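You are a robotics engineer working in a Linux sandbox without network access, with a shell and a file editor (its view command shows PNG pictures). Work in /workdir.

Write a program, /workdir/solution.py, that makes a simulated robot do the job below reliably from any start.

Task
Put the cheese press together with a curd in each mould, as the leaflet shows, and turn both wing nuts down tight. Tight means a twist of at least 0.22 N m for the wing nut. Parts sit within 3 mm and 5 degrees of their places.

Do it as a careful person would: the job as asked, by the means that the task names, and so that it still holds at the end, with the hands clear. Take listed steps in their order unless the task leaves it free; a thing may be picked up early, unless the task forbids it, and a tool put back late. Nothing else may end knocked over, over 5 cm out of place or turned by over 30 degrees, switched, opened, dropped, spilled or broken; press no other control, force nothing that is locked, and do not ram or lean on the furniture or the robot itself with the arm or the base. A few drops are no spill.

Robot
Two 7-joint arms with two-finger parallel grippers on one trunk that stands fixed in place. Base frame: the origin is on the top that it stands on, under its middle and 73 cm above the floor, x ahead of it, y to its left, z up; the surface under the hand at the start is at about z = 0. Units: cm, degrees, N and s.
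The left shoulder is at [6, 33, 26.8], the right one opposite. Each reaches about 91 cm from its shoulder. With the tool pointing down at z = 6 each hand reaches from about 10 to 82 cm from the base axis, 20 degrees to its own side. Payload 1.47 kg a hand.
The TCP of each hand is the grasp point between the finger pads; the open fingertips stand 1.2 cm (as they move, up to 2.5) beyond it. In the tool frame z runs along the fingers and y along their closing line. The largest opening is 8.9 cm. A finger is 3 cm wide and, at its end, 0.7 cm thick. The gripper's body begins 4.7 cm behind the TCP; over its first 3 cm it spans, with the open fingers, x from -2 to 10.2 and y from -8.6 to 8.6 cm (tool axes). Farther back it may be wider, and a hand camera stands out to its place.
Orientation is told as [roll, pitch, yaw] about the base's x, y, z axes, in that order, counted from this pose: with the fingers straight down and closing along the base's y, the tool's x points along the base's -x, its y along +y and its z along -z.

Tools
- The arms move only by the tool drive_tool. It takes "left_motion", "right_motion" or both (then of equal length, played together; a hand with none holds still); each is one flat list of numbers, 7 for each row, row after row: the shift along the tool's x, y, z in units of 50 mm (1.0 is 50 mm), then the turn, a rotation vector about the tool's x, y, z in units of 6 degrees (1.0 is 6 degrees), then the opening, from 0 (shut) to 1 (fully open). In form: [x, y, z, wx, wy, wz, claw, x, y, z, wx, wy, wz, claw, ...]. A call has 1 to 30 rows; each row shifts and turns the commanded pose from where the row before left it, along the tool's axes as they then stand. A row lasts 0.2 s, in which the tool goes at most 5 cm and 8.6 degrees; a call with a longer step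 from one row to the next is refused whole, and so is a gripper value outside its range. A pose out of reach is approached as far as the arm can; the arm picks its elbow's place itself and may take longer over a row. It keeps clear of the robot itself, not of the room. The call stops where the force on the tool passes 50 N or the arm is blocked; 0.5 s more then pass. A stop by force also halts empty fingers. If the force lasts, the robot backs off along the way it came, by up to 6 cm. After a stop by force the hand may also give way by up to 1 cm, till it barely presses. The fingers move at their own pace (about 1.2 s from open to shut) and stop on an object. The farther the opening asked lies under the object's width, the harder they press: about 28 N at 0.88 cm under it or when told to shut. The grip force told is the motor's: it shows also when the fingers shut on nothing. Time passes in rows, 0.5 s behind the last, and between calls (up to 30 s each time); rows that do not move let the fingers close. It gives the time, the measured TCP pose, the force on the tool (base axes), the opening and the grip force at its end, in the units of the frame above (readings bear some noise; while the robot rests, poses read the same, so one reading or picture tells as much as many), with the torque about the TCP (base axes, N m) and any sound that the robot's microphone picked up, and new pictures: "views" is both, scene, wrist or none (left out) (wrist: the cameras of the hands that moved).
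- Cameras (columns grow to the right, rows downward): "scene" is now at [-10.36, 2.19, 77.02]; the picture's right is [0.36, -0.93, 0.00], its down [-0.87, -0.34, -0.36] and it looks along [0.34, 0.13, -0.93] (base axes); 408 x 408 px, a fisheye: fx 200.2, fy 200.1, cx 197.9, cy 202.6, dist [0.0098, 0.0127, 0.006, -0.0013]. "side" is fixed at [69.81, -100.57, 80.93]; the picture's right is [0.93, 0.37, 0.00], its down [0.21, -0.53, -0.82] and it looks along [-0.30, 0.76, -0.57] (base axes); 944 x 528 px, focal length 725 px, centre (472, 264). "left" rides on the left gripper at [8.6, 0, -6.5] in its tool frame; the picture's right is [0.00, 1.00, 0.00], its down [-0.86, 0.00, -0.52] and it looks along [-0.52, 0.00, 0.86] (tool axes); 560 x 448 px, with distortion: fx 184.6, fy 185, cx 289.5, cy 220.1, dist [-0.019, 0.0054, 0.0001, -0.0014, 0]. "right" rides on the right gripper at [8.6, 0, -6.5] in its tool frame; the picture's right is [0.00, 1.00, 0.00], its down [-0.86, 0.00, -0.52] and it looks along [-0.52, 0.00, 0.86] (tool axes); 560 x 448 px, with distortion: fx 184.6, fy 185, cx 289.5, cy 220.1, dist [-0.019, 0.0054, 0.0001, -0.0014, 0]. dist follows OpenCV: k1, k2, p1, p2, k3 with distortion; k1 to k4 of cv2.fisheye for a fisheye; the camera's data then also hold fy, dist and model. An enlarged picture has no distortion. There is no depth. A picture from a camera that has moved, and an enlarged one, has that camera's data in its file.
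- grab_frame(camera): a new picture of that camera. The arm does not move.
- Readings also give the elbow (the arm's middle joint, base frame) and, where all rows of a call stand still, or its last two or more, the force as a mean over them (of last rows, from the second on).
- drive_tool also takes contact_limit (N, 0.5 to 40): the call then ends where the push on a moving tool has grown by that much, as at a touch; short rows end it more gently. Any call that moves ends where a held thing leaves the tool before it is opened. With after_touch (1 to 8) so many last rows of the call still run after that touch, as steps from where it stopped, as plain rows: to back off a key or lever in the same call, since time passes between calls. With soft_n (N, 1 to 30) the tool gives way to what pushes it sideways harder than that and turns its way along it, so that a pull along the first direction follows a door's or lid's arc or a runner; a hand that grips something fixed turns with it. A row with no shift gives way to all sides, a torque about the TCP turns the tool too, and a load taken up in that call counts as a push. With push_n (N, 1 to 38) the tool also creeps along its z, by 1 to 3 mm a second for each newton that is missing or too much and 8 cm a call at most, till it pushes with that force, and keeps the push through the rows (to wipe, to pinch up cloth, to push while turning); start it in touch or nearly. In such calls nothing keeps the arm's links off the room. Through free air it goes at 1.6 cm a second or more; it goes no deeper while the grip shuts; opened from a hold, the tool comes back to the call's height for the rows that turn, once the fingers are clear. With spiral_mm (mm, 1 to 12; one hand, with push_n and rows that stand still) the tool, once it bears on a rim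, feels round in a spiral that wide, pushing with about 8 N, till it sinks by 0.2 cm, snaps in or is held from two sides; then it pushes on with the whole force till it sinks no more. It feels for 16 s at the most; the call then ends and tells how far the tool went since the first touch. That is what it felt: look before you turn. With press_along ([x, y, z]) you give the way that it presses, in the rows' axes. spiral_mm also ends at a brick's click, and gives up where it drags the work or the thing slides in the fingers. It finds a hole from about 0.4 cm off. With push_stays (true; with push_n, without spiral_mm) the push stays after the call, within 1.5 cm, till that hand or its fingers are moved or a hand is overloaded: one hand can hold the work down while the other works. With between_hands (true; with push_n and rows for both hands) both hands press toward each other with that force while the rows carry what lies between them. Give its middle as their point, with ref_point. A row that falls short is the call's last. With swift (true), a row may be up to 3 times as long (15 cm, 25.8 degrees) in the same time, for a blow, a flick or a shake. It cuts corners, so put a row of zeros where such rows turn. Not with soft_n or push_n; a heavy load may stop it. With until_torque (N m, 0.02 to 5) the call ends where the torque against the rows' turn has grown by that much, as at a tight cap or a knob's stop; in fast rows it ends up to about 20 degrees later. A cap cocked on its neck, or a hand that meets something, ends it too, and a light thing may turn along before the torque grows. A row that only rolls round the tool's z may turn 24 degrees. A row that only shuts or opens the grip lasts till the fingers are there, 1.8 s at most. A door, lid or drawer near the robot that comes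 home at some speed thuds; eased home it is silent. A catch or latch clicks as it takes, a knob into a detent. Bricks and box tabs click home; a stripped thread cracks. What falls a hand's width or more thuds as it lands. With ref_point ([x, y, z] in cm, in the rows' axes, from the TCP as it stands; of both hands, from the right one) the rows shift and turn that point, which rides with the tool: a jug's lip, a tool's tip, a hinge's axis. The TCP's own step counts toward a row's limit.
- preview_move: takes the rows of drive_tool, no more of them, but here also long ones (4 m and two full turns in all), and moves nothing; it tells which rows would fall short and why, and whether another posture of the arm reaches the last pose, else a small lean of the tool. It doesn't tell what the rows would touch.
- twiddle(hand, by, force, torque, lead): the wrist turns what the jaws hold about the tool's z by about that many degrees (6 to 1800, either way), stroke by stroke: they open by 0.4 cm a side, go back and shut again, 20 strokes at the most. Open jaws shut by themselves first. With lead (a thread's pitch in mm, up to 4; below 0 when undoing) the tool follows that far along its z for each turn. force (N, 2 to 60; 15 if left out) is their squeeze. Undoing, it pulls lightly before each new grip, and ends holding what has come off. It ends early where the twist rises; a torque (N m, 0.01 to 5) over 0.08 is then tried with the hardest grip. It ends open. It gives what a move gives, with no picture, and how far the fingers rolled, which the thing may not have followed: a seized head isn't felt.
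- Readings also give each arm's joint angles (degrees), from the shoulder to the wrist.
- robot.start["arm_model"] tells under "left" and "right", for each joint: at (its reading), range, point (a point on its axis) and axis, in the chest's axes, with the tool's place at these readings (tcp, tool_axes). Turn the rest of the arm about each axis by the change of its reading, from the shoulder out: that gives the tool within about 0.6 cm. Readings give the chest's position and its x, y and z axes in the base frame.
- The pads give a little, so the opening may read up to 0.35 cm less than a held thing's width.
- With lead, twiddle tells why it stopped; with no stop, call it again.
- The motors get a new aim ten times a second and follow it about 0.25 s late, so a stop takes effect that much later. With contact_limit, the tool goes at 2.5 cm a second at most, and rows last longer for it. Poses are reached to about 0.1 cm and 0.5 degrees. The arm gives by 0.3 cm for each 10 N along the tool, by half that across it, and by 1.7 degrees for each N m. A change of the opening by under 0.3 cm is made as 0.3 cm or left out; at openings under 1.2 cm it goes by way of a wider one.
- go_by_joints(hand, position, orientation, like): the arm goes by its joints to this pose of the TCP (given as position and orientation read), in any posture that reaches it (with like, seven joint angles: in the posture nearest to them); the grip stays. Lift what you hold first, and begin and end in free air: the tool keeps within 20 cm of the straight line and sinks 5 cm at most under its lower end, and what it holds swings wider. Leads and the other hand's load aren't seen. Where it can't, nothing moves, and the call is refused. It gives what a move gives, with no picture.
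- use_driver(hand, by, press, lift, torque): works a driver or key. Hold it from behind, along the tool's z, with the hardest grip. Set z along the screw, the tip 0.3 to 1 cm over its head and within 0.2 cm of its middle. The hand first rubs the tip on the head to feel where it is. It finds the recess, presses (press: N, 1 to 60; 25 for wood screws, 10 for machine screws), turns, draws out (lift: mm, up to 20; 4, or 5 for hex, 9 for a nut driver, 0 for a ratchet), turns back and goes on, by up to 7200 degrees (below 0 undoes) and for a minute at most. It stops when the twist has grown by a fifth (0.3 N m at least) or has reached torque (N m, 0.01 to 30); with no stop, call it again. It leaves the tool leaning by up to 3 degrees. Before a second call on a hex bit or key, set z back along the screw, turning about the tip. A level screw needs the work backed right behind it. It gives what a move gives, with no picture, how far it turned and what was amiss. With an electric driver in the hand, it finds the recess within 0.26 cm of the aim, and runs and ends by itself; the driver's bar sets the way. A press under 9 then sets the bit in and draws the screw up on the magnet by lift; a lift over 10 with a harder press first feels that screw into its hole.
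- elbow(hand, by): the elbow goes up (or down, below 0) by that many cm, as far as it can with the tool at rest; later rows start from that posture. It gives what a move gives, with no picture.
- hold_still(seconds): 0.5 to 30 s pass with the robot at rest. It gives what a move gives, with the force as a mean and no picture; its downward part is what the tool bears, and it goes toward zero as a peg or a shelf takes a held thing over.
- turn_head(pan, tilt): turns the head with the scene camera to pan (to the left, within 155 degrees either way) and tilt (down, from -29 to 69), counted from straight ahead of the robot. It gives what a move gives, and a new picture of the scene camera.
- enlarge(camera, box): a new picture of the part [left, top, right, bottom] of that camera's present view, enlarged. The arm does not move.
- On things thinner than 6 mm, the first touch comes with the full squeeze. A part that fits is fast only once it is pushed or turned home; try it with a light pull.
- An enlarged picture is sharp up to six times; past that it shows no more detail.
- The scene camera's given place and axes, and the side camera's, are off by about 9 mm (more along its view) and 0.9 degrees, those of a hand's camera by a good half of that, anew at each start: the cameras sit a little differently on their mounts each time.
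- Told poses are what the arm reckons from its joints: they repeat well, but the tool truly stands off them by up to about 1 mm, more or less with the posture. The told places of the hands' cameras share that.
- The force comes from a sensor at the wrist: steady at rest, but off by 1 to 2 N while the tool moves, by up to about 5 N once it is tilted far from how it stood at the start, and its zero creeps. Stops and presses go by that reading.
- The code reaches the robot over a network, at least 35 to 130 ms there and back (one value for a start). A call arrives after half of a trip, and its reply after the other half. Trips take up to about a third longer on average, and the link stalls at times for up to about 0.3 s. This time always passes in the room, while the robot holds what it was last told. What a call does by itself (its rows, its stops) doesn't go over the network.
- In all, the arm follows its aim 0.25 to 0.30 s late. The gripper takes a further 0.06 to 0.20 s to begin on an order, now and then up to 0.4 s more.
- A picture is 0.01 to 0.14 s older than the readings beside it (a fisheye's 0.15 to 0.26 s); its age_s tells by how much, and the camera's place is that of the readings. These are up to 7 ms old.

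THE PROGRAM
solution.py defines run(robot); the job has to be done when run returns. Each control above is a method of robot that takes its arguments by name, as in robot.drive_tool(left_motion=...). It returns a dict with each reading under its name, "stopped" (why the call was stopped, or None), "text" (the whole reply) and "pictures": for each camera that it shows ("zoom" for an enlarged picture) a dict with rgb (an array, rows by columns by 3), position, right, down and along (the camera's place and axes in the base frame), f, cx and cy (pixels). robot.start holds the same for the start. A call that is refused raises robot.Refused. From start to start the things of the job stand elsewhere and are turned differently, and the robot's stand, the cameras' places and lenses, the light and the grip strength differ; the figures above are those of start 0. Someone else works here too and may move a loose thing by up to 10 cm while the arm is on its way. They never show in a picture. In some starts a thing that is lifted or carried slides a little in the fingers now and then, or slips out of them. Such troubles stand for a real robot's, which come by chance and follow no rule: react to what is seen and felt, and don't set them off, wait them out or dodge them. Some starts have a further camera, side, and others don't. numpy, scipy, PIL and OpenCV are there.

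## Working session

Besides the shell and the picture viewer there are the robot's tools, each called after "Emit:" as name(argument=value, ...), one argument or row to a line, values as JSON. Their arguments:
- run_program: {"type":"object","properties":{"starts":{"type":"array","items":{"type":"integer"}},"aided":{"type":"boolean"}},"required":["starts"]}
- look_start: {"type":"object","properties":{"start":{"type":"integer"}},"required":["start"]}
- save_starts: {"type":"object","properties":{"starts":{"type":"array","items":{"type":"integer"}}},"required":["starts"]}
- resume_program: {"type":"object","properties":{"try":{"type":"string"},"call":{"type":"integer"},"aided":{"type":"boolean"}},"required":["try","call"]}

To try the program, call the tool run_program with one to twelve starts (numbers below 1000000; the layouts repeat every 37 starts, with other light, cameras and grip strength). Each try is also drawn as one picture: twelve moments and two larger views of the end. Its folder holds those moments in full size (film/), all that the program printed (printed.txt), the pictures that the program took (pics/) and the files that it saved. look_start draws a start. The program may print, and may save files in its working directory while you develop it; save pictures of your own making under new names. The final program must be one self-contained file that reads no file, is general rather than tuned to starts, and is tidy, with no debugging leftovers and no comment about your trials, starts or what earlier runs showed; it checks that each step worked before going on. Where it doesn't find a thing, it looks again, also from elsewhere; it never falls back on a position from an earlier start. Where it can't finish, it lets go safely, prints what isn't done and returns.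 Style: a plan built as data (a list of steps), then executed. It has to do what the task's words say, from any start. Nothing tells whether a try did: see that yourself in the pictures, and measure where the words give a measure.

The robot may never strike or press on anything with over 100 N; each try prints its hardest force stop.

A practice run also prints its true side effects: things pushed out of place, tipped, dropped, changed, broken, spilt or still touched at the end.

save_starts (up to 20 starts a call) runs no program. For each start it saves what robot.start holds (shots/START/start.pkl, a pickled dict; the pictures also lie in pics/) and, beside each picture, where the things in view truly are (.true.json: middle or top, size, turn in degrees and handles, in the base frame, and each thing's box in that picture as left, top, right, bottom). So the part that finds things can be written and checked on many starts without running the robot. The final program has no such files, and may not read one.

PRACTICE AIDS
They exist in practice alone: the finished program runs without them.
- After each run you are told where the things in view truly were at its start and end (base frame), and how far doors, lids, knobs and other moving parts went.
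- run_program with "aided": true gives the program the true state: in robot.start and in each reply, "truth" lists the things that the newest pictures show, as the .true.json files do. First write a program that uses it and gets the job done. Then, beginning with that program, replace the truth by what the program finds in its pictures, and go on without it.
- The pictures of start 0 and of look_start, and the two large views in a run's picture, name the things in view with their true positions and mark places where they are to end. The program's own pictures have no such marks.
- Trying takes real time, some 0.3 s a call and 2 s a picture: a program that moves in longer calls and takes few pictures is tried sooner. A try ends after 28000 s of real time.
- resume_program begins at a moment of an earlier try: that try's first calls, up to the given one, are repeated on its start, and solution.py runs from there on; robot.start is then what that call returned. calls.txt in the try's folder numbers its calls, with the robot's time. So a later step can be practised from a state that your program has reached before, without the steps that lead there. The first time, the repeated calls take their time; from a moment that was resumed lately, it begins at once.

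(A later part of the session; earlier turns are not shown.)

```bash
cd /workdir && ls && diff -rq src src_bak14; cmp solution.py runs/052_start80/solution.py && echo same; wc -l solution.py; cat /tmp/f.py 2>/dev/null | head -80
```

```text
dev
pics
runs
shots
solution.py
src
src_bak10
src_bak11
src_bak12
src_bak13
src_bak14
src_bak5
src_bak6
src_bak7
src_bak8
src_bak9
start0
tmp
Files src/c_fit.py and src_bak14/c_fit.py differ
same
2185 solution.py
exec(open('/workdir/dev/redo.py').read())
def align(views,marks,others,use,play=(0.15,0.15,0.15,0.3,0.3,0.3),rounds=2,reach=0.6):
    for side in (-1,1):
        own=[v for v in views if v.side==side]
        if len(own)<2: continue
        P=[t.pose for t in marks]
        for _ in range(rounds):
            P=[fit_edges(t.kind.shape,p,own,as_obstacles([o for o in others if o is not t]),play=(1,1,0.001,0.001,0.001,2),reach=reach).pose for t,p in zip(marks,P)]
            for v in own:
                f=fit_edges(marks[0].kind.shape,P[0],[v],as_obstacles([o for o in others if o not in marks]),play=play,pivot=carry(inverse(P[0]),v.eye),riders=[(t.kind.shape,p) for t,p in zip(marks[1:],P[1:])],reach=reach)
                if f.support>0.4: v.correct(inverse(v.told)@P[0]@inverse(f.pose)@v.frame)
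def load(run):
    if run.startswith('052'):
        d=pickle.load(open('/tmp/s80.pkl','rb'));T=table(run);r=R();r.start=pickle.load(open(f'/workdir/shots/6/start.pkl','rb'));w=Worker(r,PLAN)
        for a,c in zip(w.arms,d['corr']): a.correction=c
        things=[Thing(BASE,d['things'][0][1])]+[Thing(k,pose((x,y,z))) for k,x,y,z in [(MOULD,15.7,-19.3,0.05),(MOULD,26.1,-23.5,1),(MOULD,22.1,-35.1,1),(CURD,33.2,-18,1),(CURD,33.2,-26.5,1),(CURD,31.7,-33.2,1),(PLUNGER,41.5,-18,1),(PLUNGER,41.5,-26.5,1),(PLUNGER,39.9,-33.2,1),(SPACER,50.4,30.2,1),(SPACER,48,25.5,1)]]
        return Thing(MAT,d['mat']),things,[vw(T[k],w.arms[k>50]) for k in T if 17<=k<=89]
    d=pickle.load(open(f'/workdir/runs/{run}/state_00.pkl','rb'));T=table(run);V=[]
    for k in T:
        if k>9 and k in d['sides']:
            a=R();i=d['sides'][k]=='right';a.correction=d['arms'][i]['correction'];a.side=1-2*i;v=vw(T[k],a)
            if v.focal>250: V.append(v)
    return Thing(MAT,d['mat']),[Thing(KINDS[n],p) for n,p,_ in d['things']],V
for run in sys.argv[1:]:
    mat,things,V=load(run);C=[inverse(v.told)@v.frame for v in V];base=things[0]
    for side in (1,-1): own=[v for v in V if v.side==side];print('   base/mat support',[round(fit_edges(t.kind.shape,t.pose,own,play=(1,1,1,.05,.05,2)).support,2) for t in (base,mat)],differences(np.array([mat.pose,fit_edges(MAT.shape,mat.pose,own,play=(1,1,1,.05,.05,2)).pose]))[0])
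    for name,marks,kw in (('none',None,{}),('base',[base],dict(rounds=1)),('base tight',[base],dict(rounds=1,play=(.08,.08,.08,.2,.2,.2))),('base loose',[base],dict(rounds=1,play=(.25,.25,.25,.4,.4,.4))),('m+b tight',[mat,base],dict(rounds=1,play=(.08,.08,.08,.2,.2,.2),reach=.4))):
        for v,c in zip(V,C): v.correct(c)
        t0=time.time()
        if marks: align(V,marks,[base],0,**kw)
        t1=time.time()-t0
        F=[examine(t.kind,t.pose,V,[o for o in things if o is not t],reach=.8) for t in things[1:]];S=np.array([f.support for f in F])
        print(run,f'{name:11}',f'mean {S.mean():.2f} min {S.min():.2f}',S,f'{t1:.1f}s dz',np.mean([f.pose[2,3]-t.pose[2,3] for f,t in zip(F,things[1:])]).round(2))
```

```bash
cd /workdir && cat src/g_work.py
```

```text
# ---------------------------------------------------------------- the work

@dataclass(frozen=True)
class Survey:
    """Look over the table for the base and the parts."""
    name: str


@dataclass(frozen=True)
class Place:
    """Put a part on another one. x and z are its seat in that one's frame; it first meets something entry above."""
    name: str
    kind: Kind
    onto: str
    x: float
    z: float
    entry: float


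@dataclass(frozen=True)
class RunDown:
    """Turn a wing nut down its rod until it is close above its washer."""
    name: str
    nut: str


@dataclass(frozen=True)
class Tighten:
    """Turn the wing nuts until each takes a twist (N m)."""
    name: str
    nuts: tuple
    twist: float


def levelled(frame, height):
    return pose((*frame[:2, 3], height), turn(Z * heading(frame[:3, 0])))


def sits(step, seat, frame):
    """Whether a part in this pose is down in its seat."""
    offset = np.abs(carry(inverse(seat), frame[:3, 3])[:2]).max()
    askew = 0 if step.kind.round or step.kind is NUT else abs(wrap(2 * heading(seat[:3, :3].T @ frame[:3, 0])) / 2)
    corners = step.kind.shape.corners
    height = (carry(frame, corners) - carry(seat, corners))[:, 2].max()
    return offset < min(0.9, 0.75 * step.entry) and height < min(0.55, 0.6 * step.entry) and max(lean(frame), askew) < 7


class Worker:
    def __init__(self, robot, plan):
        self.link, self.plan = Link(robot), plan
        self.arms = [Arm(self.link, name) for name in ("left", "right")]
        self.bench = None
        self.built = {}         # the name of each step that is done, and its part
        self.held = None
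        self.failed = []        # (arm, tool pose) of the grasps that the hand did not get to

    def undone(self):
        return [step for step in self.plan if step.name not in self.built]

    def perform(self, step):
        self.straighten_up()
        {Survey: self.get_bearings, Place: self.place, RunDown: self.run_down, Tighten: self.tighten}[type(step)](step)

    # ------------------------------------------------------------ getting about

    def travel(self, arm, end):
        """Goes up, across at the lowest height that clears everything, and down."""
        other = self.arms[arm is self.arms[0]]
        if end is not arm.rest:
            self.park(other)
        _, points, room = hand_model(round(arm.claw, 1))
        obstacles = [Thing(IDLE_HAND, pose(other.aim[:3, 3])), *self.bench.besides()]
        if self.held:
            shape = self.held.thing.kind.shape
            load = carry(self.held.hold, np.r_[shape.corners, shape.points])
            points, room = np.r_[points, load], np.r_[room, np.full(len(load), 0.3)]
            obstacles.remove(self.held.thing)
        far = np.linalg.norm(end[:2, 3] - arm.aim[:2, 3]) > 12
        height = min(arm.aim[2, 3], end[2, 3])
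        while height < 48:
            up, over = (raised(frame, max(0, height - frame[2, 3])) for frame in (arm.aim, end))
            across = [up, *arm.between(up, over, 3, 10)]
            swept = np.array([carry(frame, points) for frame in across])
            if ((not far or swept[..., 2].min() > 9) and self.bench.gap(swept, room, obstacles) > 1.5
                    and self.bench.arm_clears(arm, *across)):
                if arm.reaches(up, over, end):
                    arm.move(up, over, end)
                    return
                height += 6
            height += 2
        raise Trouble(f"the {arm.name} hand has no free way")

    def park(self, arm):
        if arm.tangled or np.linalg.norm(arm.aim[:3, 3] - arm.rest[:3, 3]) > 3:
            arm.claw = FULL_OPENING
            try:
                self.travel(arm, arm.rest)
            except Trouble:
                arm.get_clear()
                arm.untangle()
            if arm.tangled or abs(arm.read("joint angles")[2]) > 35:
                arm.untangle()

    def straighten_up(self):
        """Brings an empty arm that has got tangled back to its natural posture."""
        for arm in self.arms if self.bench else ():
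            if arm.tangled:
                note("tangled", arm.name, arm.read("joint angles"))  # dev
                with contextlib.suppress(Trouble):
                    self.park(arm)

    # ------------------------------------------------------------ looking

    def look_round(self, arm, target, twists, distance=42):
        """Pictures of a place from several sides."""
        views, arm.claw = [], FULL_OPENING
        for number, twist in enumerate(twists):
            bearing = heading(target - arm.shoulder) + 180 + twist * arm.side
            for down in (52, 62, 72, 85)[2 * (number % 2):]:
                station = arm.viewpoint(target, bearing, down, distance)
                try:
                    if arm.may_reach(station):
                        self.travel(arm, station)
                        views.append(arm.picture(carry(station @ CAMERA, [(-0.76, -1, 1), (0.76, 0.18, 1)])))
                        break
                except Trouble:
                    continue
        return views

    def find_the_mat(self):
        for arm in self.arms:
            arm.untangle()
        views = []
        for arm, x, y in [(arm, x, y) for x, y in ((35, 15), (25, 45), (45, 0)) for arm in self.arms]:
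            station = arm.viewpoint(np.array([x, y * arm.side, 0]), 180, 85, 55, above=20)
            if arm.reaches(station):
                arm.move(station)
                views.append(arm.picture(carry(station @ CAMERA, [(-1.5, -1.2, 1), (1.5, 0.2, 1)])))
                mat = find_mat(views)
                if mat is not None and arm is self.arms[0]:
                    return mat
                arm.move(arm.rest)
                if mat is not None:
                    return mat
        raise Trouble("the mat is not to be seen")

    def survey(self):
        """Looks over the whole table: each arm at its own end of the mat and at the middle."""
        views = []
        for arm in self.arms:
            middle = self.bench.mat.pose[:3, 3] + [-2, 0, 2]
            end = middle + self.bench.mat.pose[:3, 0] * 29 * arm.side
            views += self.look_round(arm, end, (-140, -70, 0, 70, 140))
            views += self.look_round(arm, middle, (140, 50, -50, -140))
        return views

    def get_bearings(self, step):
        """Finds the mat, the base and the parts, and learns how the cameras sit."""
        self.built, fingers = {}, {}
        for arm in self.arms:
            arm.move(raised(arm.aim, max(0, 34 - arm.aim[2, 3])))
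            arm.grip(FULL_OPENING)
            fingers[arm] = find_fingers(self.close_look(arm, (FINGER_ENDS, arm.aim)))
        self.bench = bench = Bench(self.find_the_mat())
        bench.things = [Thing(Kind("unknown", Shape([slab(50, 25, 20)])), bench.mat.pose)]
        views = self.survey()
        bench.things = []
        own = {arm: [view for view in views if view.side == arm.side] for arm in self.arms}
        for arm in self.arms:
            arm.correction = calibrate(own[arm], fingers[arm])
            for view in own[arm]:
                view.correct(arm.correction)
        self.update(views, bench.mat.pose[:3, 3], (22, 22), (BASE,))
        if not bench.things:
            raise Trouble("the base is not to be seen")
        base = self.built["base"] = bench.things[0]
        base.placed = True
        self.check_base(views)
        # Each arm reckons its height a little wrongly. The base, flat on the mat, shows by how much.
        for arm in self.arms:
            seen = fit_edges(BASE.shape, base.pose, own[arm], play=(1, 1, 1, 0.05, 0.05, 2)).pose
            note("level", arm.name, seen[:3, 3], arm.correction[:3, 3])  # dev
            error = np.clip(seen[2, 3] - MAT_TOP, -0.6, 0.6)
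            arm.correction = inverse(CAMERA) @ pose(Z * error) @ CAMERA @ arm.correction
            for view in own[arm]:
                view.correct(arm.correction)
        base.pose = fit_edges(BASE.shape, levelled(base.pose, MAT_TOP), views, play=(1, 1, 0.001, 0.001, 0.001, 2)).pose
        bench.mat.pose[:] = fit_edges(MAT.shape, bench.mat.pose, views, as_obstacles([base]),
                                      play=(2, 2, 0.001, 0.001, 0.001, 2), reach=2).pose
        for _ in range(2):      # the parts that are found first no longer confuse the search for the rest
            self.update(views, bench.mat.pose[:3, 3] - 4 * X, (30, 57))
        self.built[step.name] = base

    def update(self, views, middle, half, kinds=PARTS, top=10):
        """Checks the things in a region against new pictures, and searches it for the missing ones."""
        bench = self.bench
        if self.built:
            self.check_base(views)
        cover = max((thing.pose[2, 3] for thing in bench.things if thing.placed and thing.kind.long), default=0)
        for thing in [thing for thing in bench.things if not thing.placed or thing.pose[2, 3] > cover - 0.2]:
            in_region = (np.abs(thing.middle - middle)[:2] < half).all()
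            if thing.kind is not BASE and in_region and in_sight(views, thing.middle):
                fit = examine(thing.kind, thing.pose, views, bench.besides(thing), reach=0.4)
                note("  recheck", thing.kind.name, thing.placed, fit.support, fit.colour, fit.count)  # dev
                if fit.count > 40 and (fit.close_trust < 0.3 if thing.placed else fit.trust < 0.45):
                    self.forget(thing)
                elif fit.trust > 0.5 and not thing.placed:
                    thing.pose = tidy(thing.kind, fit.pose, bench.mat)
        for step in self.open_seats():
            if bench.missing(step.kind):
                fit = examine(step.kind, self.seat(step), views, bench.besides(),
                              play=(0.4, 0.4, 0.1, 1, 1, 3), reach=0.8)
                note("  seat", step.name, fit.support, fit.colour, fit.count)  # dev
                if fit.count > 30 and fit.close_trust > 0.62:
                    bench.things.append(Thing(step.kind, fit.pose))
        kinds = [kind for kind in kinds if bench.missing(kind)]
        if kinds and views:
            hull = Hull(views, [*(middle[:2] - half), 0.2], [*(middle[:2] + half), top],
                        {kind.colour for kind in kinds}, bench.besides())
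            for kind in kinds:
                bench.things += detect(kind, bench.missing(kind), hull, views, bench.mat, bench.besides())
        for step in self.open_seats():
            for thing in bench.loose(step.kind):
                if step.name not in self.built and sits(step, self.seat(step), thing.pose):
                    self.count_in(step, thing)
        note("things", [(t.kind.name, t.middle.round(1).tolist(), round(lean(t.pose))) for t in bench.things if not t.placed])  # dev

    def check_base(self, views):
        """Corrects the base's pose, in case it was pushed. If it is gone while still bare, the work begins anew."""
        base = self.built["base"]
        if not in_sight(views, base.middle):
            return
        bare = sum(thing.placed for thing in self.bench.things) == 1
        guesses = [base.pose, *slid(BASE, base.pose) * bare]
        fit = best_fit(BASE, guesses, views, self.bench.besides(base), play=(1, 1, 0.05, 0.01, 0.01, 5), reach=1.2)
        note("  base", differences(np.array([base.pose, fit.pose]))[0], fit.support, fit.count)  # dev
        if fit.count > 150 and fit.support > 0.55:
            self.follow_part(base, fit.pose)
        elif fit.count > 150 and fit.support < 0.4 and bare:
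            self.built = {}
            raise Trouble("the base is no longer where it was")

    def open_seats(self):
        """The steps whose places stand ready; a part that fell may have come to rest in one."""
        return [step for step in self.undone() if isinstance(step, Place) and step.onto in self.built]

    def count_in(self, step, thing):
        height = self.seat(step)[2, 3]
        thing.pose = levelled(thing.pose, min(height, thing.pose[2, 3]) if thing.kind is NUT else height)
        thing.placed, self.built[step.name] = True, thing

    def forget(self, thing):
        self.bench.things = [other for other in self.bench.things if other is not thing]
        self.built = {name: other for name, other in self.built.items() if other is not thing}

    def search(self, place, kind):
        """Looks for a missing thing: round a place, then all over, then where it may have rolled."""
        mat = self.bench.mat.pose
        self.look_over(place)
        if self.bench.missing(kind):
            self.update(self.survey(), mat[:3, 3] - 4 * X, (38, 64), top=14)
        outskirts = [*carry(mat, [(x, y, 0) for x in (-52, 52) for y in (-14, 14)]), (8, 16, 0), (8, -16, 0)]
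        for spot in sorted(outskirts, key=lambda spot: np.linalg.norm(place - spot)):
            if self.bench.missing(kind):
                self.look_over(spot)

    def look_over(self, place):
        target = np.array([*place[:2], 3])
        self.update(self.look_round(nearest(self.arms, target), target, (-130, -45, 45, 130)), target, (24, 24), top=24)

    def close_look(self, arm, *things, margin=1.5):
        """A picture of some (shape, pose) pairs."""
        corners = np.vstack([carry(frame, shape.corners) for shape, frame in things])
        return arm.picture(np.vstack([corners + margin * axis for axis in (X, Y, -X, -Y)]))

    def refit(self, thing, view, other_guesses, **options):
        fit = best_fit(thing.kind, [thing.pose, *other_guesses], [view], self.bench.besides(thing), **options)
        note("refit", thing.kind.name, differences(np.array([thing.pose, fit.pose]))[0], fit.support, fit.colour, fit.count)  # dev
        SHOW(view, thing.kind, fit.pose, "placed" if thing.placed else "loose")  # dev
        return fit

    def inspect(self, arm, thing):
        """Measures a loose thing from close by."""
        sway = 0.01 if lean(thing.pose) < 0.01 else 9
        view = self.close_look(arm, (thing.kind.shape, thing.pose))
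        fit = self.refit(thing, view, slid(thing.kind, thing.pose), play=(0.5, 0.5, 0.05, sway, sway, 5))
        if fit.close_trust < 0.5:
            self.forget(thing)
            raise Lost(f"the {thing.kind.name} is no longer where it was", thing)
        thing.pose = tidy(thing.kind, fit.pose, self.bench.mat)

    # ------------------------------------------------------------ taking and putting

    def choose(self, things, goal):
        """The best grasp for any of these things that an arm can carry through, or None."""
        streams, refused = [grasps(self.bench, self.arms, thing, goal) for thing in things], []
        for grasp in heapq.merge(*streams, key=lambda grasp: grasp.cost):
            arm, take, put = grasp.arm, grasp.tool, goal.pose @ grasp.put @ inverse(grasp.hold)
            if (any(one is arm and alike(tool, take, 1.5, 25) for one, tool in self.failed)
                    or any(one is arm and alike(first, take, 1, 10) and alike(last, put, 1, 10)
                           for one, first, last in refused)):
< truncated lines 304-497 >
...     grasp = self.held
        arm, entry, firm = grasp.arm, step.entry - grasp.drop, grasp.drop == 0
        enough = 0.9 if entry < 0.8 else 0.5 if firm else 1.0
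        for _ in range(3):
            end, hanging = raised(self.line_up(step), grasp.drop), arm.read("force")[2]
            for attempt in range(4):
                left = self.lower(arm, raised(arm.aim, (end - arm.aim)[2, 3]) if attempt else end, entry, firm)
                if left < enough:
                    return
                if left > entry - 0.6 or attempt == 2:
                    # A bar that is worked about for long gets onto one rod alone, and jams there.
                    if step.kind.squeezed or attempt == 3 or attempt == 1 and step.kind in (GUIDE_BAR, PRESS_BAR):
                        break
                    self.feel_in(arm)
            if not self.draw_out(arm, max(0.3, entry + 2 - left), hanging):
                return      # it is jammed by the way it is held, and should drop in once it is let go
            if left < entry - 2:
                raise Lost(f"{step.name} has caught on something on its way down", self.built[step.onto])
        raise Trouble(f"{step.name} does not go into its place")

    def centre(self):
        """Slides a part that has play into line with the rods, for the stems have to meet the guide bar's holes."""
        arm, thing, base = self.held.arm, self.held.thing, self.built["base"]
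        thing.pose = arm.pose @ self.held.hold
        view = self.close_look(arm, (BASE.shape, base.pose))
        fits = [self.refit(one, view, [], play=(0.3, 0.3, 0.1, 0.01, 0.01, 0.3), reach=0.4) for one in (base, thing)]
        miss = min((carry(fits[0].pose, np.outer(MOULDS, X)) - fits[1].pose[:3, 3]) * [1, 1, 0], key=np.linalg.norm)
        note("centre", miss)  # dev
        if min(fit.support for fit in fits) > 0.55 and 0.08 < np.linalg.norm(miss) < 0.7:
            arm.move(raised(arm.aim, 0.15), pose(miss + 0.15 * Z) @ arm.aim, step=0.1, contact_limit=4)

    def shift(self, thing, goal):
        """Moves a thing to a goal on the mat, if a hand can."""
        grasp = self.choose([thing], goal)
        if grasp:
            self.take(grasp)
            self.put_down(goal.pose @ grasp.put)
            if lean(goal.pose @ grasp.put) > 10 and thing.kind is NUT:
                self.look_afresh(thing)
        return grasp is not None

    def nudge(self, thing, goal):
        """Slides a thing a little way, if a hand can, and looks how it then lies."""
        ways = sorted(slides(self.bench, self.arms, thing, goal), key=lambda way: way[0])
        for _, arm, start, end, drags in ways[:8]:
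            arm.claw = 0
            if arm.reaches(raised(start, STANDOFF), start, end):
                note("nudge", arm.name, thing.middle, start[:3, 3], end[:3, 3], drags)  # dev
                self.travel(arm, raised(start, STANDOFF))
                arm.move(raised(start, 4), step=2)
                if drags:
                    self.drag(arm, start, (end - start)[:3, 3])
                elif not arm.move(start, step=0.5, contact_limit=5):
                    arm.move(end, step=0.3, contact_limit=6)
                    arm.move(pose(0.6 * unit((start - end)[:3, 3])) @ arm.aim, step=0.5)
                arm.move(raised(arm.aim, STANDOFF), step=2)
                self.look_afresh(thing)
                return True
        return False

    def drag(self, arm, start, shift):
        """Sets the fingertips on a thing, and draws it along under a light press."""
        if (not arm.move(raised(start, 0.6), step=0.5, contact_limit=5)
                and arm.move(raised(start, -0.4), step=0.1, contact_limit=2.5)):
            arm.move(raised(arm.aim, -0.1))
            note("pressed", arm.aim[2, 3] - start[2, 3], arm.read("force"))  # dev
            arm.move(pose(shift) @ arm.aim, step=0.3, contact_limit=9)
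            note("dragged", arm.aim[:3, 3] - start[:3, 3], arm.read("force"))  # dev

    def look_afresh(self, thing):
        self.forget(thing)
        self.search(thing.middle, thing.kind)

    def rearrange(self, things, goal):
        """Makes one of these things easier to take, for no hand can bring any to a goal as it is."""
        spots = [(thing, spot) for thing in things
                 for spot in self.bench.free_spots(thing, (goal.pose[:3, 3] + 3 * thing.middle) / 4)]
        stands = ((thing, standing(thing.kind, spot)) for thing, spot in spots
                  if not thing.kind.long or can_move(self.bench, self.arms, thing, goal, thing, spot))
        moves = itertools.chain(stands, waypoints(self.bench, self.arms, spots),
                                clearings(self.bench, self.arms, things, goal))
        if any(self.shift(*move) for move in moves):
            return
        self.failed.clear()
        before = things[0]
        self.look_afresh(before)
        for thing in self.bench.loose(before.kind):
            unchanged = (np.linalg.norm(thing.middle - before.middle) < 0.6
                         and abs(lean(thing.pose) - lean(before.pose)) < 15)
            if unchanged and not self.nudge(thing, goal):
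                raise Trouble(f"no hand can take the {thing.kind.name}")

    def put_down(self, spot):
        """Lowers what is in the hand onto the mat, until it or a finger touches."""
        grasp = self.held
        arm, thing = grasp.arm, grasp.thing
        self.travel(arm, raised(spot @ inverse(grasp.hold), 4))
        with contextlib.suppress(Trouble):
            self.check_hold(self.close_look(arm, (thing.kind.shape, arm.pose @ grasp.hold)))
        end = spot @ inverse(grasp.hold)
        arm.move(raised(end, 3), step=1)
        with contextlib.suppress(Trouble):      # a small part may slide out of the fingers as it lands
            self.lower(arm, end, 0.6, True)
        thing.pose = spot if lean(spot) > 45 else levelled(spot, MAT_TOP)
        self.let_go(arm)

    def judge(self, thing, views):
        """The fit of a part in its seat, unless the pictures show it clearly better elsewhere."""
        others = self.bench.besides(thing)
        seated = examine(thing.kind, thing.pose, views, others, play=(0.25, 0.25, 0.03, 0.1, 0.1, 2), reach=0.4)
        free = max((examine(thing.kind, raised(thing.pose, height), views, others, play=(0.4, 0.4, 0.4, 4, 4, 3))
                    for height in (0, 0.3)), key=lambda fit: fit.support)
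        for fit in seated, free: note("judge", thing.kind.name, differences(np.array([thing.pose, fit.pose]))[0], fit.support, fit.colour, fit.count)  # dev
        SHOW(views[-1], thing.kind, seated.pose, "judged")  # dev
        return free if free.support > seated.support + 0.06 else seated

    def confirm(self, step, grasp):
        """Looks whether a part sits in its place, in doubt from two more sides, and if so counts the step as done."""
        arm, thing = grasp.arm, grasp.thing
        views = [self.close_look(arm, (step.kind.shape, thing.pose))]
        if self.built[step.onto].kind is MOULD:
            self.measure_place(step, views[0], 0.25)
        thing.pose = seat = self.seat(step) @ grasp.put
        fit = self.judge(thing, views)
        if fit.close_trust < 0.6 or not sits(step, seat, fit.pose):
            fit = self.judge(thing, views + self.look_round(arm, thing.middle, (-110, 110), 28))
        if fit.close_trust < 0.45:
            self.forget(thing)
            raise Lost(f"{step.name} is not to be seen in its place", thing)
        thing.pose = fit.pose
        if not sits(step, seat, thing.pose):
            raise Trouble(f"{step.name} does not sit in its place")
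        self.count_in(step, thing)

    def place(self, step):
        """Puts a part in its place, or, if no hand can as yet, prepares for that."""
        seat, things = self.seat(step), self.bench.loose(step.kind)
        if not things:
            raise Lost(f"no {step.kind.name} is to be seen", Thing(step.kind, seat))
        to_base = inverse(self.built["base"].pose)
        on_the_press = [thing for thing in things if (np.abs(carry(to_base, thing.middle)[:2]) < (16.5, 6.5)).all()]
        things = on_the_press or things
        goal = Goal(seat, step.entry + HOVER, step.kind.drop, 3 if step.kind is NUT else 62, final=True)
        grasp = self.choose(things, goal)
        if not grasp:
            self.rearrange(things, goal)
            return
        if step.onto == "base":
            self.sight(step, grasp)
        self.take(grasp)
        self.insert(step)
        if step.kind in (HOLDER, MOULD, PLUNGER):
            self.centre()
        grasp.thing.pose = self.seat(step) @ grasp.put
        self.let_go(grasp.arm)
        self.confirm(step, grasp)

    # ------------------------------------------------------------ turning the nuts

    def at_hub(self, arm, nut, twist=None):
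        """The tool pose at a nut's hub: at some twist of the wrist, or so that the wings bear on the pads' edges."""
        height = MAT_TOP + NUT_SEAT + 0.55 + fingertip(HUB)
        place = arm.coordinates(pose((*nut.pose[:2, 3], height), DOWN))
        place[5] = (heading(nut.pose[:3, 0]) - WING_LAG - place[1] + 60) % 180 - 60 if twist is None else twist
        return arm.frame(place)

    def watch(self, arm, nut):
        """Measures how a nut stands on its rod, from two opposite sides so that the camera's errors cancel."""
        places = []
        for twist in (-90, 90):
            arm.roll(arm.twist - twist)
            view = self.close_look(arm, (NUT.shape, nut.pose))
            guesses = [pose(place, nut.pose[:3, :3]) for place in places]
            guesses += [nut.pose @ spin(Z * angle) for angle in (15, -15, 30, -30, 45, -45, 60, -60, 75, -75, 90)]
            best = self.refit(nut, view, guesses, play=(0.3, 0.3, 0.15, 0.01, 0.01, 15))
            if best.close_trust < 0.45:
                arm.move(raised(arm.aim, 6), step=2)
                raise Lost("a wing nut is not to be seen on its rod", nut)
            places.append(best.pose[:3, 3])
            nut.pose = pose(nut.pose[:3, 3], turn(Z * heading(best.pose[:3, 0])))
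        nut.pose[:3, 3] = np.mean(places, axis=0)

    def stroke(self, arm, nut, wanted):
        """Turns a nut by up to half a turn, or until it takes the wanted twist. Returns the angle and that twist."""
        arm.move(self.at_hub(arm, nut), step=1)
        unloaded, start, felt = arm.read("moment")[2], arm.twist, 0.0
        arm.grip(0)
        log = [arm.twist, arm.read("opening"), arm.read("force")]  # dev
        try:
            if abs(arm.read("opening") - HUB) < 0.5:
                arm.move(raised(arm.aim, -0.1))
                resists = arm.roll(arm.twist + 90, 20, until_torque=0.12)
                while resists and felt < wanted and arm.twist > -90:
                    arm.roll(6)
                    felt = arm.read("moment")[2] - unloaded
                    log.append(f"{arm.twist:.0f}:{felt:.2f}")  # dev
                nut.pose = nut.pose @ spin(Z * (arm.twist - start))
            note("stroke", self.built["wing nut 2"] is nut, *log, arm.read("moment")[2])  # dev
        finally:
            arm.grip(ROUND_THE_WINGS)
        return start - arm.twist, felt

    def screw(self, nut, angle, wanted):
        """Turns a nut down by about an angle, or until it takes the wanted twist. Returns the twist that it took."""
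        arm = nearest(self.arms, nut.middle)
        arm.claw = ROUND_THE_WINGS
        self.travel(arm, raised(self.at_hub(arm, nut, -90), 3))
        self.watch(arm, nut)
        for _ in range(3 + angle // 150):
            turned, felt = self.stroke(arm, nut, wanted)
            self.watch(arm, nut)
            angle -= turned
            if angle < 90 or felt >= wanted:
                break
        arm.move(raised(arm.aim, 6), step=2)
        return felt

    def run_down(self, step):
        """Brings a nut close above its washer."""
        nut = self.built[step.nut]
        self.screw(nut, round((nut.pose[2, 3] - MAT_TOP - NUT_SEAT - 0.2) / LEAD * 360), 0.15)
        if nut.pose[2, 3] > MAT_TOP + NUT_SEAT + 0.55:
            raise Trouble(f"{step.nut} does not run down its rod")
        self.built[step.name] = nut

    def tighten(self, step):
        """Gives the nuts half a turn each in turn, so that the bar stays level, until both take the twist."""
        nuts = [self.built[name] for name in step.nuts]
        for _ in range(8):
            felt = [self.screw(nut, 180, step.twist) for nut in nuts]
            if min(felt) >= step.twist:
                break
        else:
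            raise Trouble("the wing nuts do not get tight")
        if max(nut.pose[2, 3] for nut in nuts) > MAT_TOP + NUT_SEAT + 0.5:
            raise Trouble("a wing nut binds before it is down on its washer")
        print("The wing nuts took {:.2f} and {:.2f} N m.".format(*felt))
        self.built[step.name] = nuts[0]

    # ------------------------------------------------------------ recovering

    def unload(self):
        """Sets what is in the hand down on a free spot, or else where it was taken."""
        grasp = self.held
        arm, thing = grasp.arm, grasp.thing
        for spot in self.bench.free_spots(thing, arm.aim[:3, 3]):
            ways = ways_to_put(self.bench, [arm], thing, grasp.pinch, inverse(grasp.hold), Goal(spot, drop=0.9))[arm]
            for _, put, _ in sorted(ways, key=lambda way: way[0])[:2]:
                with contextlib.suppress(Trouble):
                    return self.put_down(spot @ put)
                if not (self.held and self.holding(grasp)):
                    return
        with contextlib.suppress(Trouble):
            self.travel(arm, raised(grasp.origin, 5))
        if self.holding(grasp):
            arm.move(raised(arm.aim, -arm.aim[2, 3]), step=0.5, contact_limit=5)
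            thing.pose = arm.pose @ grasp.hold
            self.let_go(arm)

    def recover(self, trouble):
        """Empties the hand, and looks again where things may have changed."""
        self.link.call("hold_still", seconds=1.0)
        grasp = self.held
        if grasp and self.holding(grasp):
            self.unload()
        if self.held:
            grasp.thing.pose, self.held = grasp.arm.pose @ grasp.hold, None
            self.forget(grasp.thing)
            trouble = Lost(f"the {grasp.thing.kind.name} has fallen", grasp.thing)
            with contextlib.suppress(Trouble):
                grasp.arm.move(raised(grasp.arm.aim, 6), step=2)
        if isinstance(trouble, Lost):
            self.straighten_up()
            self.search(trouble.place, trouble.kind)

    def stand_down(self):
        """Lets go of anything that is still held, and takes both hands away."""
        with contextlib.suppress(Trouble):
            if self.held and self.holding(self.held):
                self.unload()
        self.held = None
        for arm in self.arms if self.bench else ():
            with contextlib.suppress(Trouble):
                self.park(arm)
```

```bash
cd /workdir && sed -n 300,500p src/g_work.py
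```

```text
            arm, take, put = grasp.arm, grasp.tool, goal.pose @ grasp.put @ inverse(grasp.hold)
            if (any(one is arm and alike(tool, take, 1.5, 25) for one, tool in self.failed)
                    or any(one is arm and alike(first, take, 1, 10) and alike(last, put, 1, 10)
                           for one, first, last in refused)):
                continue
            self.park(self.arms[arm is self.arms[0]])
            if arm.reaches(backed(take, STANDOFF), take, raised(take, 12), raised(put, goal.rise), put):
                note("grasp", arm.name, grasp.thing.kind.name, grasp.cost, arm.coordinates(take), arm.coordinates(put), grasp.hold[:3, 3], grasp.opening, grasp.drop)  # dev
                return grasp
            refused.append((arm, take, put))
            if len(refused) == 14:
                break
        return None

    def take(self, grasp):
        arm, thing, width, planned = grasp.arm, grasp.thing, grasp.pinch.width, grasp.tool
        arm.claw = FULL_OPENING
        self.failed.append((arm, planned))
        self.travel(arm, backed(planned, STANDOFF))
        self.failed.pop()
        self.inspect(arm, thing)
        tool = grasp.tool
        gap = self.bench.hand_gap([raised(tool, 0.12)], grasp.opening, self.bench.besides(thing))
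        if not alike(tool, planned, 0.7, 30) or gap < -0.1:
            raise Trouble(f"the {thing.kind.name} has shifted")
        arm.claw = grasp.opening
        arm.move(backed(tool, STANDOFF - 2), backed(tool, 6), step=0.8)
        touched = arm.move(tool, step=0.5, contact_limit=7)
        if touched: note("met", arm.aim[:3, 3] - tool[:3, 3], arm.read("force"), arm.read("moment"), self.link.reply["stopped"])  # dev
        if touched and alike(arm.aim, tool, 1.2, 5):
            touched = arm.move(tool, step=0.1, contact_limit=4)
            note("crept", touched, arm.aim[:3, 3] - tool[:3, 3], arm.read("force"), arm.read("moment"))  # dev
        if touched and not alike(arm.aim, tool, 0.35, 5):
            self.failed.append((arm, tool))
            arm.move(backed(arm.aim, STANDOFF), step=2)
            raise Lost(f"the fingers met something beside the {thing.kind.name}", thing)
        if grasp.pinch.scoops:
            self.feel_for_surface(grasp)
        arm.grip(width - grasp.pinch.squeeze)
        if thing.kind.squeezed:
            arm.settle()
        note("gripped", touched, arm.read("opening"), arm.read("finger_force"), arm.read("force"), arm.read("moment"))  # dev
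        if not self.holding(grasp):
            self.failed.append((arm, tool))
            arm.grip(grasp.opening)
            arm.move(backed(arm.aim, STANDOFF), step=2)
            raise Lost(f"the fingers missed the {thing.kind.name}", thing)
        rolled = inverse(unrolling(thing.pose, grasp.pinch.askew))
        self.held, grasp.hold, grasp.put, grasp.origin = grasp, grasp.hold @ rolled, grasp.put @ rolled, arm.aim
        arm.move(raised(arm.aim, 1.5), step=0.6)
        if MAST.shape.distance(carry(raised(thing.pose, 8), thing.kind.shape.points)).min() < 1.5:
            arm.move(pose(3 * X) @ arm.aim, step=1)     # out from under the mast's head
        arm.move(raised(arm.aim, 4), step=2)
        self.check_hold(self.close_look(arm, (thing.kind.shape, arm.pose @ grasp.hold)), just_taken=True)

    def feel_for_surface(self, grasp):
        """Sets the open hand so that its fingertips, which reach out as they close, will end on the surface."""
        arm, tool = grasp.arm, grasp.tool
        reach = fingertip(grasp.pinch.width) - fingertip(grasp.opening)
        touched = arm.move(raised(tool, -reach - 0.5), step=0.1, contact_limit=2.5)
        note("surface", touched, (arm.pose - tool)[2, 3] + reach, arm.read("force"))  # dev
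        arm.move(raised(arm.aim, reach) if touched else tool)
        grasp.hold = inverse(arm.aim) @ tool @ grasp.hold

    def holding(self, grasp):
        """Whether the fingers press on something of the right width."""
        opening, pinch = grasp.arm.read("opening"), grasp.pinch
        return max(0.12, pinch.width - 0.95) < opening < pinch.width + 0.5 and grasp.arm.read("finger_force") > 1

    def check_hold(self, view, just_taken=False):
        """Measures how the part sits between the fingers now.

        A part that is held off its middle sags, but levels again as it lands: so its sag is not counted.
        """
        grasp = self.held
        kind, tool = grasp.thing.kind, view.tool
        kind = replace(kind, shape=kind.squeezed or kind.shape)
        pinch = pose(carry(grasp.hold, grasp.pinch.middle))
        sag = 5 * np.sign(carry(grasp.hold, kind.shape.middle)[1] - pinch[1, 3]) * (abs(grasp.pinch.middle[1]) > 1)
        slips = [(0, 0), (0.4, 0), (0, 10), (0, -10), (0.9, 0), (0.4, 22), (0.4, -22), (0, 40), (0, -40)]
        guesses = [tool @ pose(Z * slide) @ pinch @ spin((droop, angle, 0)) @ inverse(pinch) @ grasp.hold
                   for slide, angle in slips for droop in sorted({0.6 * sag, 1.4 * sag})]
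        guesses += slid(kind, guesses[0], least=2) * just_taken
        fit = best_fit(kind, guesses, [view], self.bench.besides(grasp.thing), reach=0.4,
                       axes=tool[:3, :3], pivot=grasp.pinch.middle, play=(0.2, 0.1, 0.08, 0.7 + abs(sag), 3, 1))
        slip = inverse(tool @ pinch) @ fit.pose @ inverse(grasp.hold) @ pinch
        note("hold", differences(np.array([np.eye(4), slip]))[0], fit.support, fit.colour, fit.count, grasp.arm.read("opening"), grasp.arm.read("finger_force"))  # dev
        SHOW(view, kind, fit.pose, "held")  # dev
        if fit.close_trust < 0.45 or not self.holding(grasp):
            raise Trouble(f"the {kind.name} is not as it should be between the fingers")
        grasp.thing.pose = fit.pose
        slip[:3, :3] = turn(turn_vector(slip[:3, :3]) * [not sag, 1, 1])
        grasp.hold = pinch @ slip @ inverse(pinch) @ grasp.hold
        if np.linalg.norm(slip[:3, 3]) > 2:
            raise Trouble(f"the {kind.name} is held in the wrong place")

    def let_go(self, arm):
        """Opens the fingers and rises clear of the part."""
        grasp, self.held = self.held, None
        arm.grip(grasp.pinch.width + 2 * RELEASE_SLACK)
        finger_under_it = abs(arm.aim[2, 1]) > 0.15
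        arm.move(backed(arm.aim, 3) if finger_under_it else raised(arm.aim, 3), step=1)
        arm.move(raised(arm.aim, 6), step=3)

    def lower(self, arm, end, entry, firm):
        """Goes straight down to a pose, slowly where the part enters and where it lands. Returns what is left."""
        height = arm.aim[2, 3] - end[2, 3]
        frames = [arm.aim]
        while height > -0.3 * firm + 1e-6:
            gentle = -0.5 < height - entry < 0.8 or height < 0.8
            height = max(height - (0.18 if gentle else 0.5), -0.3 * firm)
            frames.append(raised(end, height))
        arm.follow(frames, contact_limit=3 if self.held.thing.kind.squeezed else 6)
        note("lower", bool(self.link.reply["stopped"]), arm.pose[2, 3] - end[2, 3], arm.read("force"), arm.read("moment"))  # dev
        return arm.pose[2, 3] - end[2, 3]

    def feel_in(self, arm):
        """Feels round in a spiral until the part sinks into its place."""
        self.link.call("drive_tool", **arm.rows([arm.aim] * 3, arm.claw), push_n=3, spiral_mm=4,
                       press_along=(-arm.aim[2, :3]).tolist())
        note("spiral", arm.pose[:3, 3] - arm.aim[:3, 3], self.link.reply["stopped"])  # dev
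        arm.aim = arm.pose
        if not self.holding(self.held):
            raise Trouble(f"the {self.held.thing.kind.name} has slid out of the fingers")

    def draw_out(self, arm, height, hanging):
        """Lifts the held part again, unless it pulls harder than when it hung free. Returns whether it came."""
        start = arm.aim
        arm.move(raised(start, 0.3))
        jammed = arm.read("force")[2] < hanging - 4 or arm.move(raised(start, height), step=0.5, contact_limit=5)
        note("drawn", jammed, hanging, arm.read("force"))  # dev
        if jammed:
            arm.move(raised(start, -0.1), step=0.3)
        return not jammed

    def seat(self, step):
        return self.built[step.onto].pose @ pose((step.x, 0, step.z))

    def measure_place(self, step, view, play):
        """Corrects the pose of what a part is to go onto, as this arm sees it from here. Returns how well it fits."""
        parent = self.built[step.onto]
        nearby = [pose(shift) @ parent.pose for shift in circle(0.5, 0, count=6)[1:]]
        fit = self.refit(parent, view, nearby, play=(play, play, 0.04, 0.01, 0.01, 0.3), reach=0.4)
        if fit.count > 40 and fit.support < 0.35:
            raise Lost(f"the place for {step.name} is not as it should be", parent)
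        if fit.support > 0.55:
            self.follow_part(parent, fit.pose)
        return fit.support

    def follow_part(self, part, seen):
        """Takes note that a part of the press is seen in a new pose; what stands on it has moved with it."""
        change, moved = levelled(seen, part.pose[2, 3]) @ inverse(part.pose), [part]
        for step in self.plan:
            if isinstance(step, Place) and step.name in self.built and self.built.get(step.onto) in moved:
                moved.append(self.built[step.name])
        for thing in moved:
            thing.pose = change @ thing.pose

    def sight(self, step, grasp):
        """Measures a part's place while the hand is empty, for the part will hide it; in doubt, the whole base."""
        arm = grasp.arm
        arm.claw = FULL_OPENING
        for in_doubt in (False, True):
            if in_doubt:
                self.check_base(self.look_round(arm, self.built["base"].middle, (-130, -45, 45, 130)))
            mouth = raised(self.seat(step), step.entry)
            try:
                self.travel(arm, raised(mouth @ grasp.put @ inverse(grasp.hold), 12 if step.x == 0 else 4))
            except Trouble:
                return
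            view = self.close_look(arm, (step.kind.shape, raised(mouth, -2)), margin=3)
            if self.measure_place(step, view, 0.3) > 0.75:
                return

    def line_up(self, step):
        """Brings the held part over its place, measuring both in one picture. Returns the tool's pose there."""
        grasp = self.held
        arm, shape = grasp.arm, step.kind.shape

        def tool():
            return self.seat(step) @ grasp.put @ inverse(grasp.hold)

        self.travel(arm, raised(tool(), step.entry + HOVER))
        for _ in range(3):
            mouth = raised(self.seat(step), step.entry - 2)
            view = self.close_look(arm, (shape, arm.pose @ grasp.hold), (shape, mouth), margin=2.5)
            self.check_hold(view)
            self.measure_place(step, view, 0.15)
            hover = raised(tool(), step.entry + HOVER)
            if alike(hover, view.tool, 0.3, 2):
                break
            arm.move(hover, step=0.5)
        arm.move(raised(tool(), step.entry + 1.2), step=0.8)
        return tool()

    def insert(self, step):
        """Lowers the held part into its place, and feels for the way in where it catches on the rim."""
        grasp = self.held
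        arm, entry, firm = grasp.arm, step.entry - grasp.drop, grasp.drop == 0
        enough = 0.9 if entry < 0.8 else 0.5 if firm else 1.0
        for _ in range(3):
```

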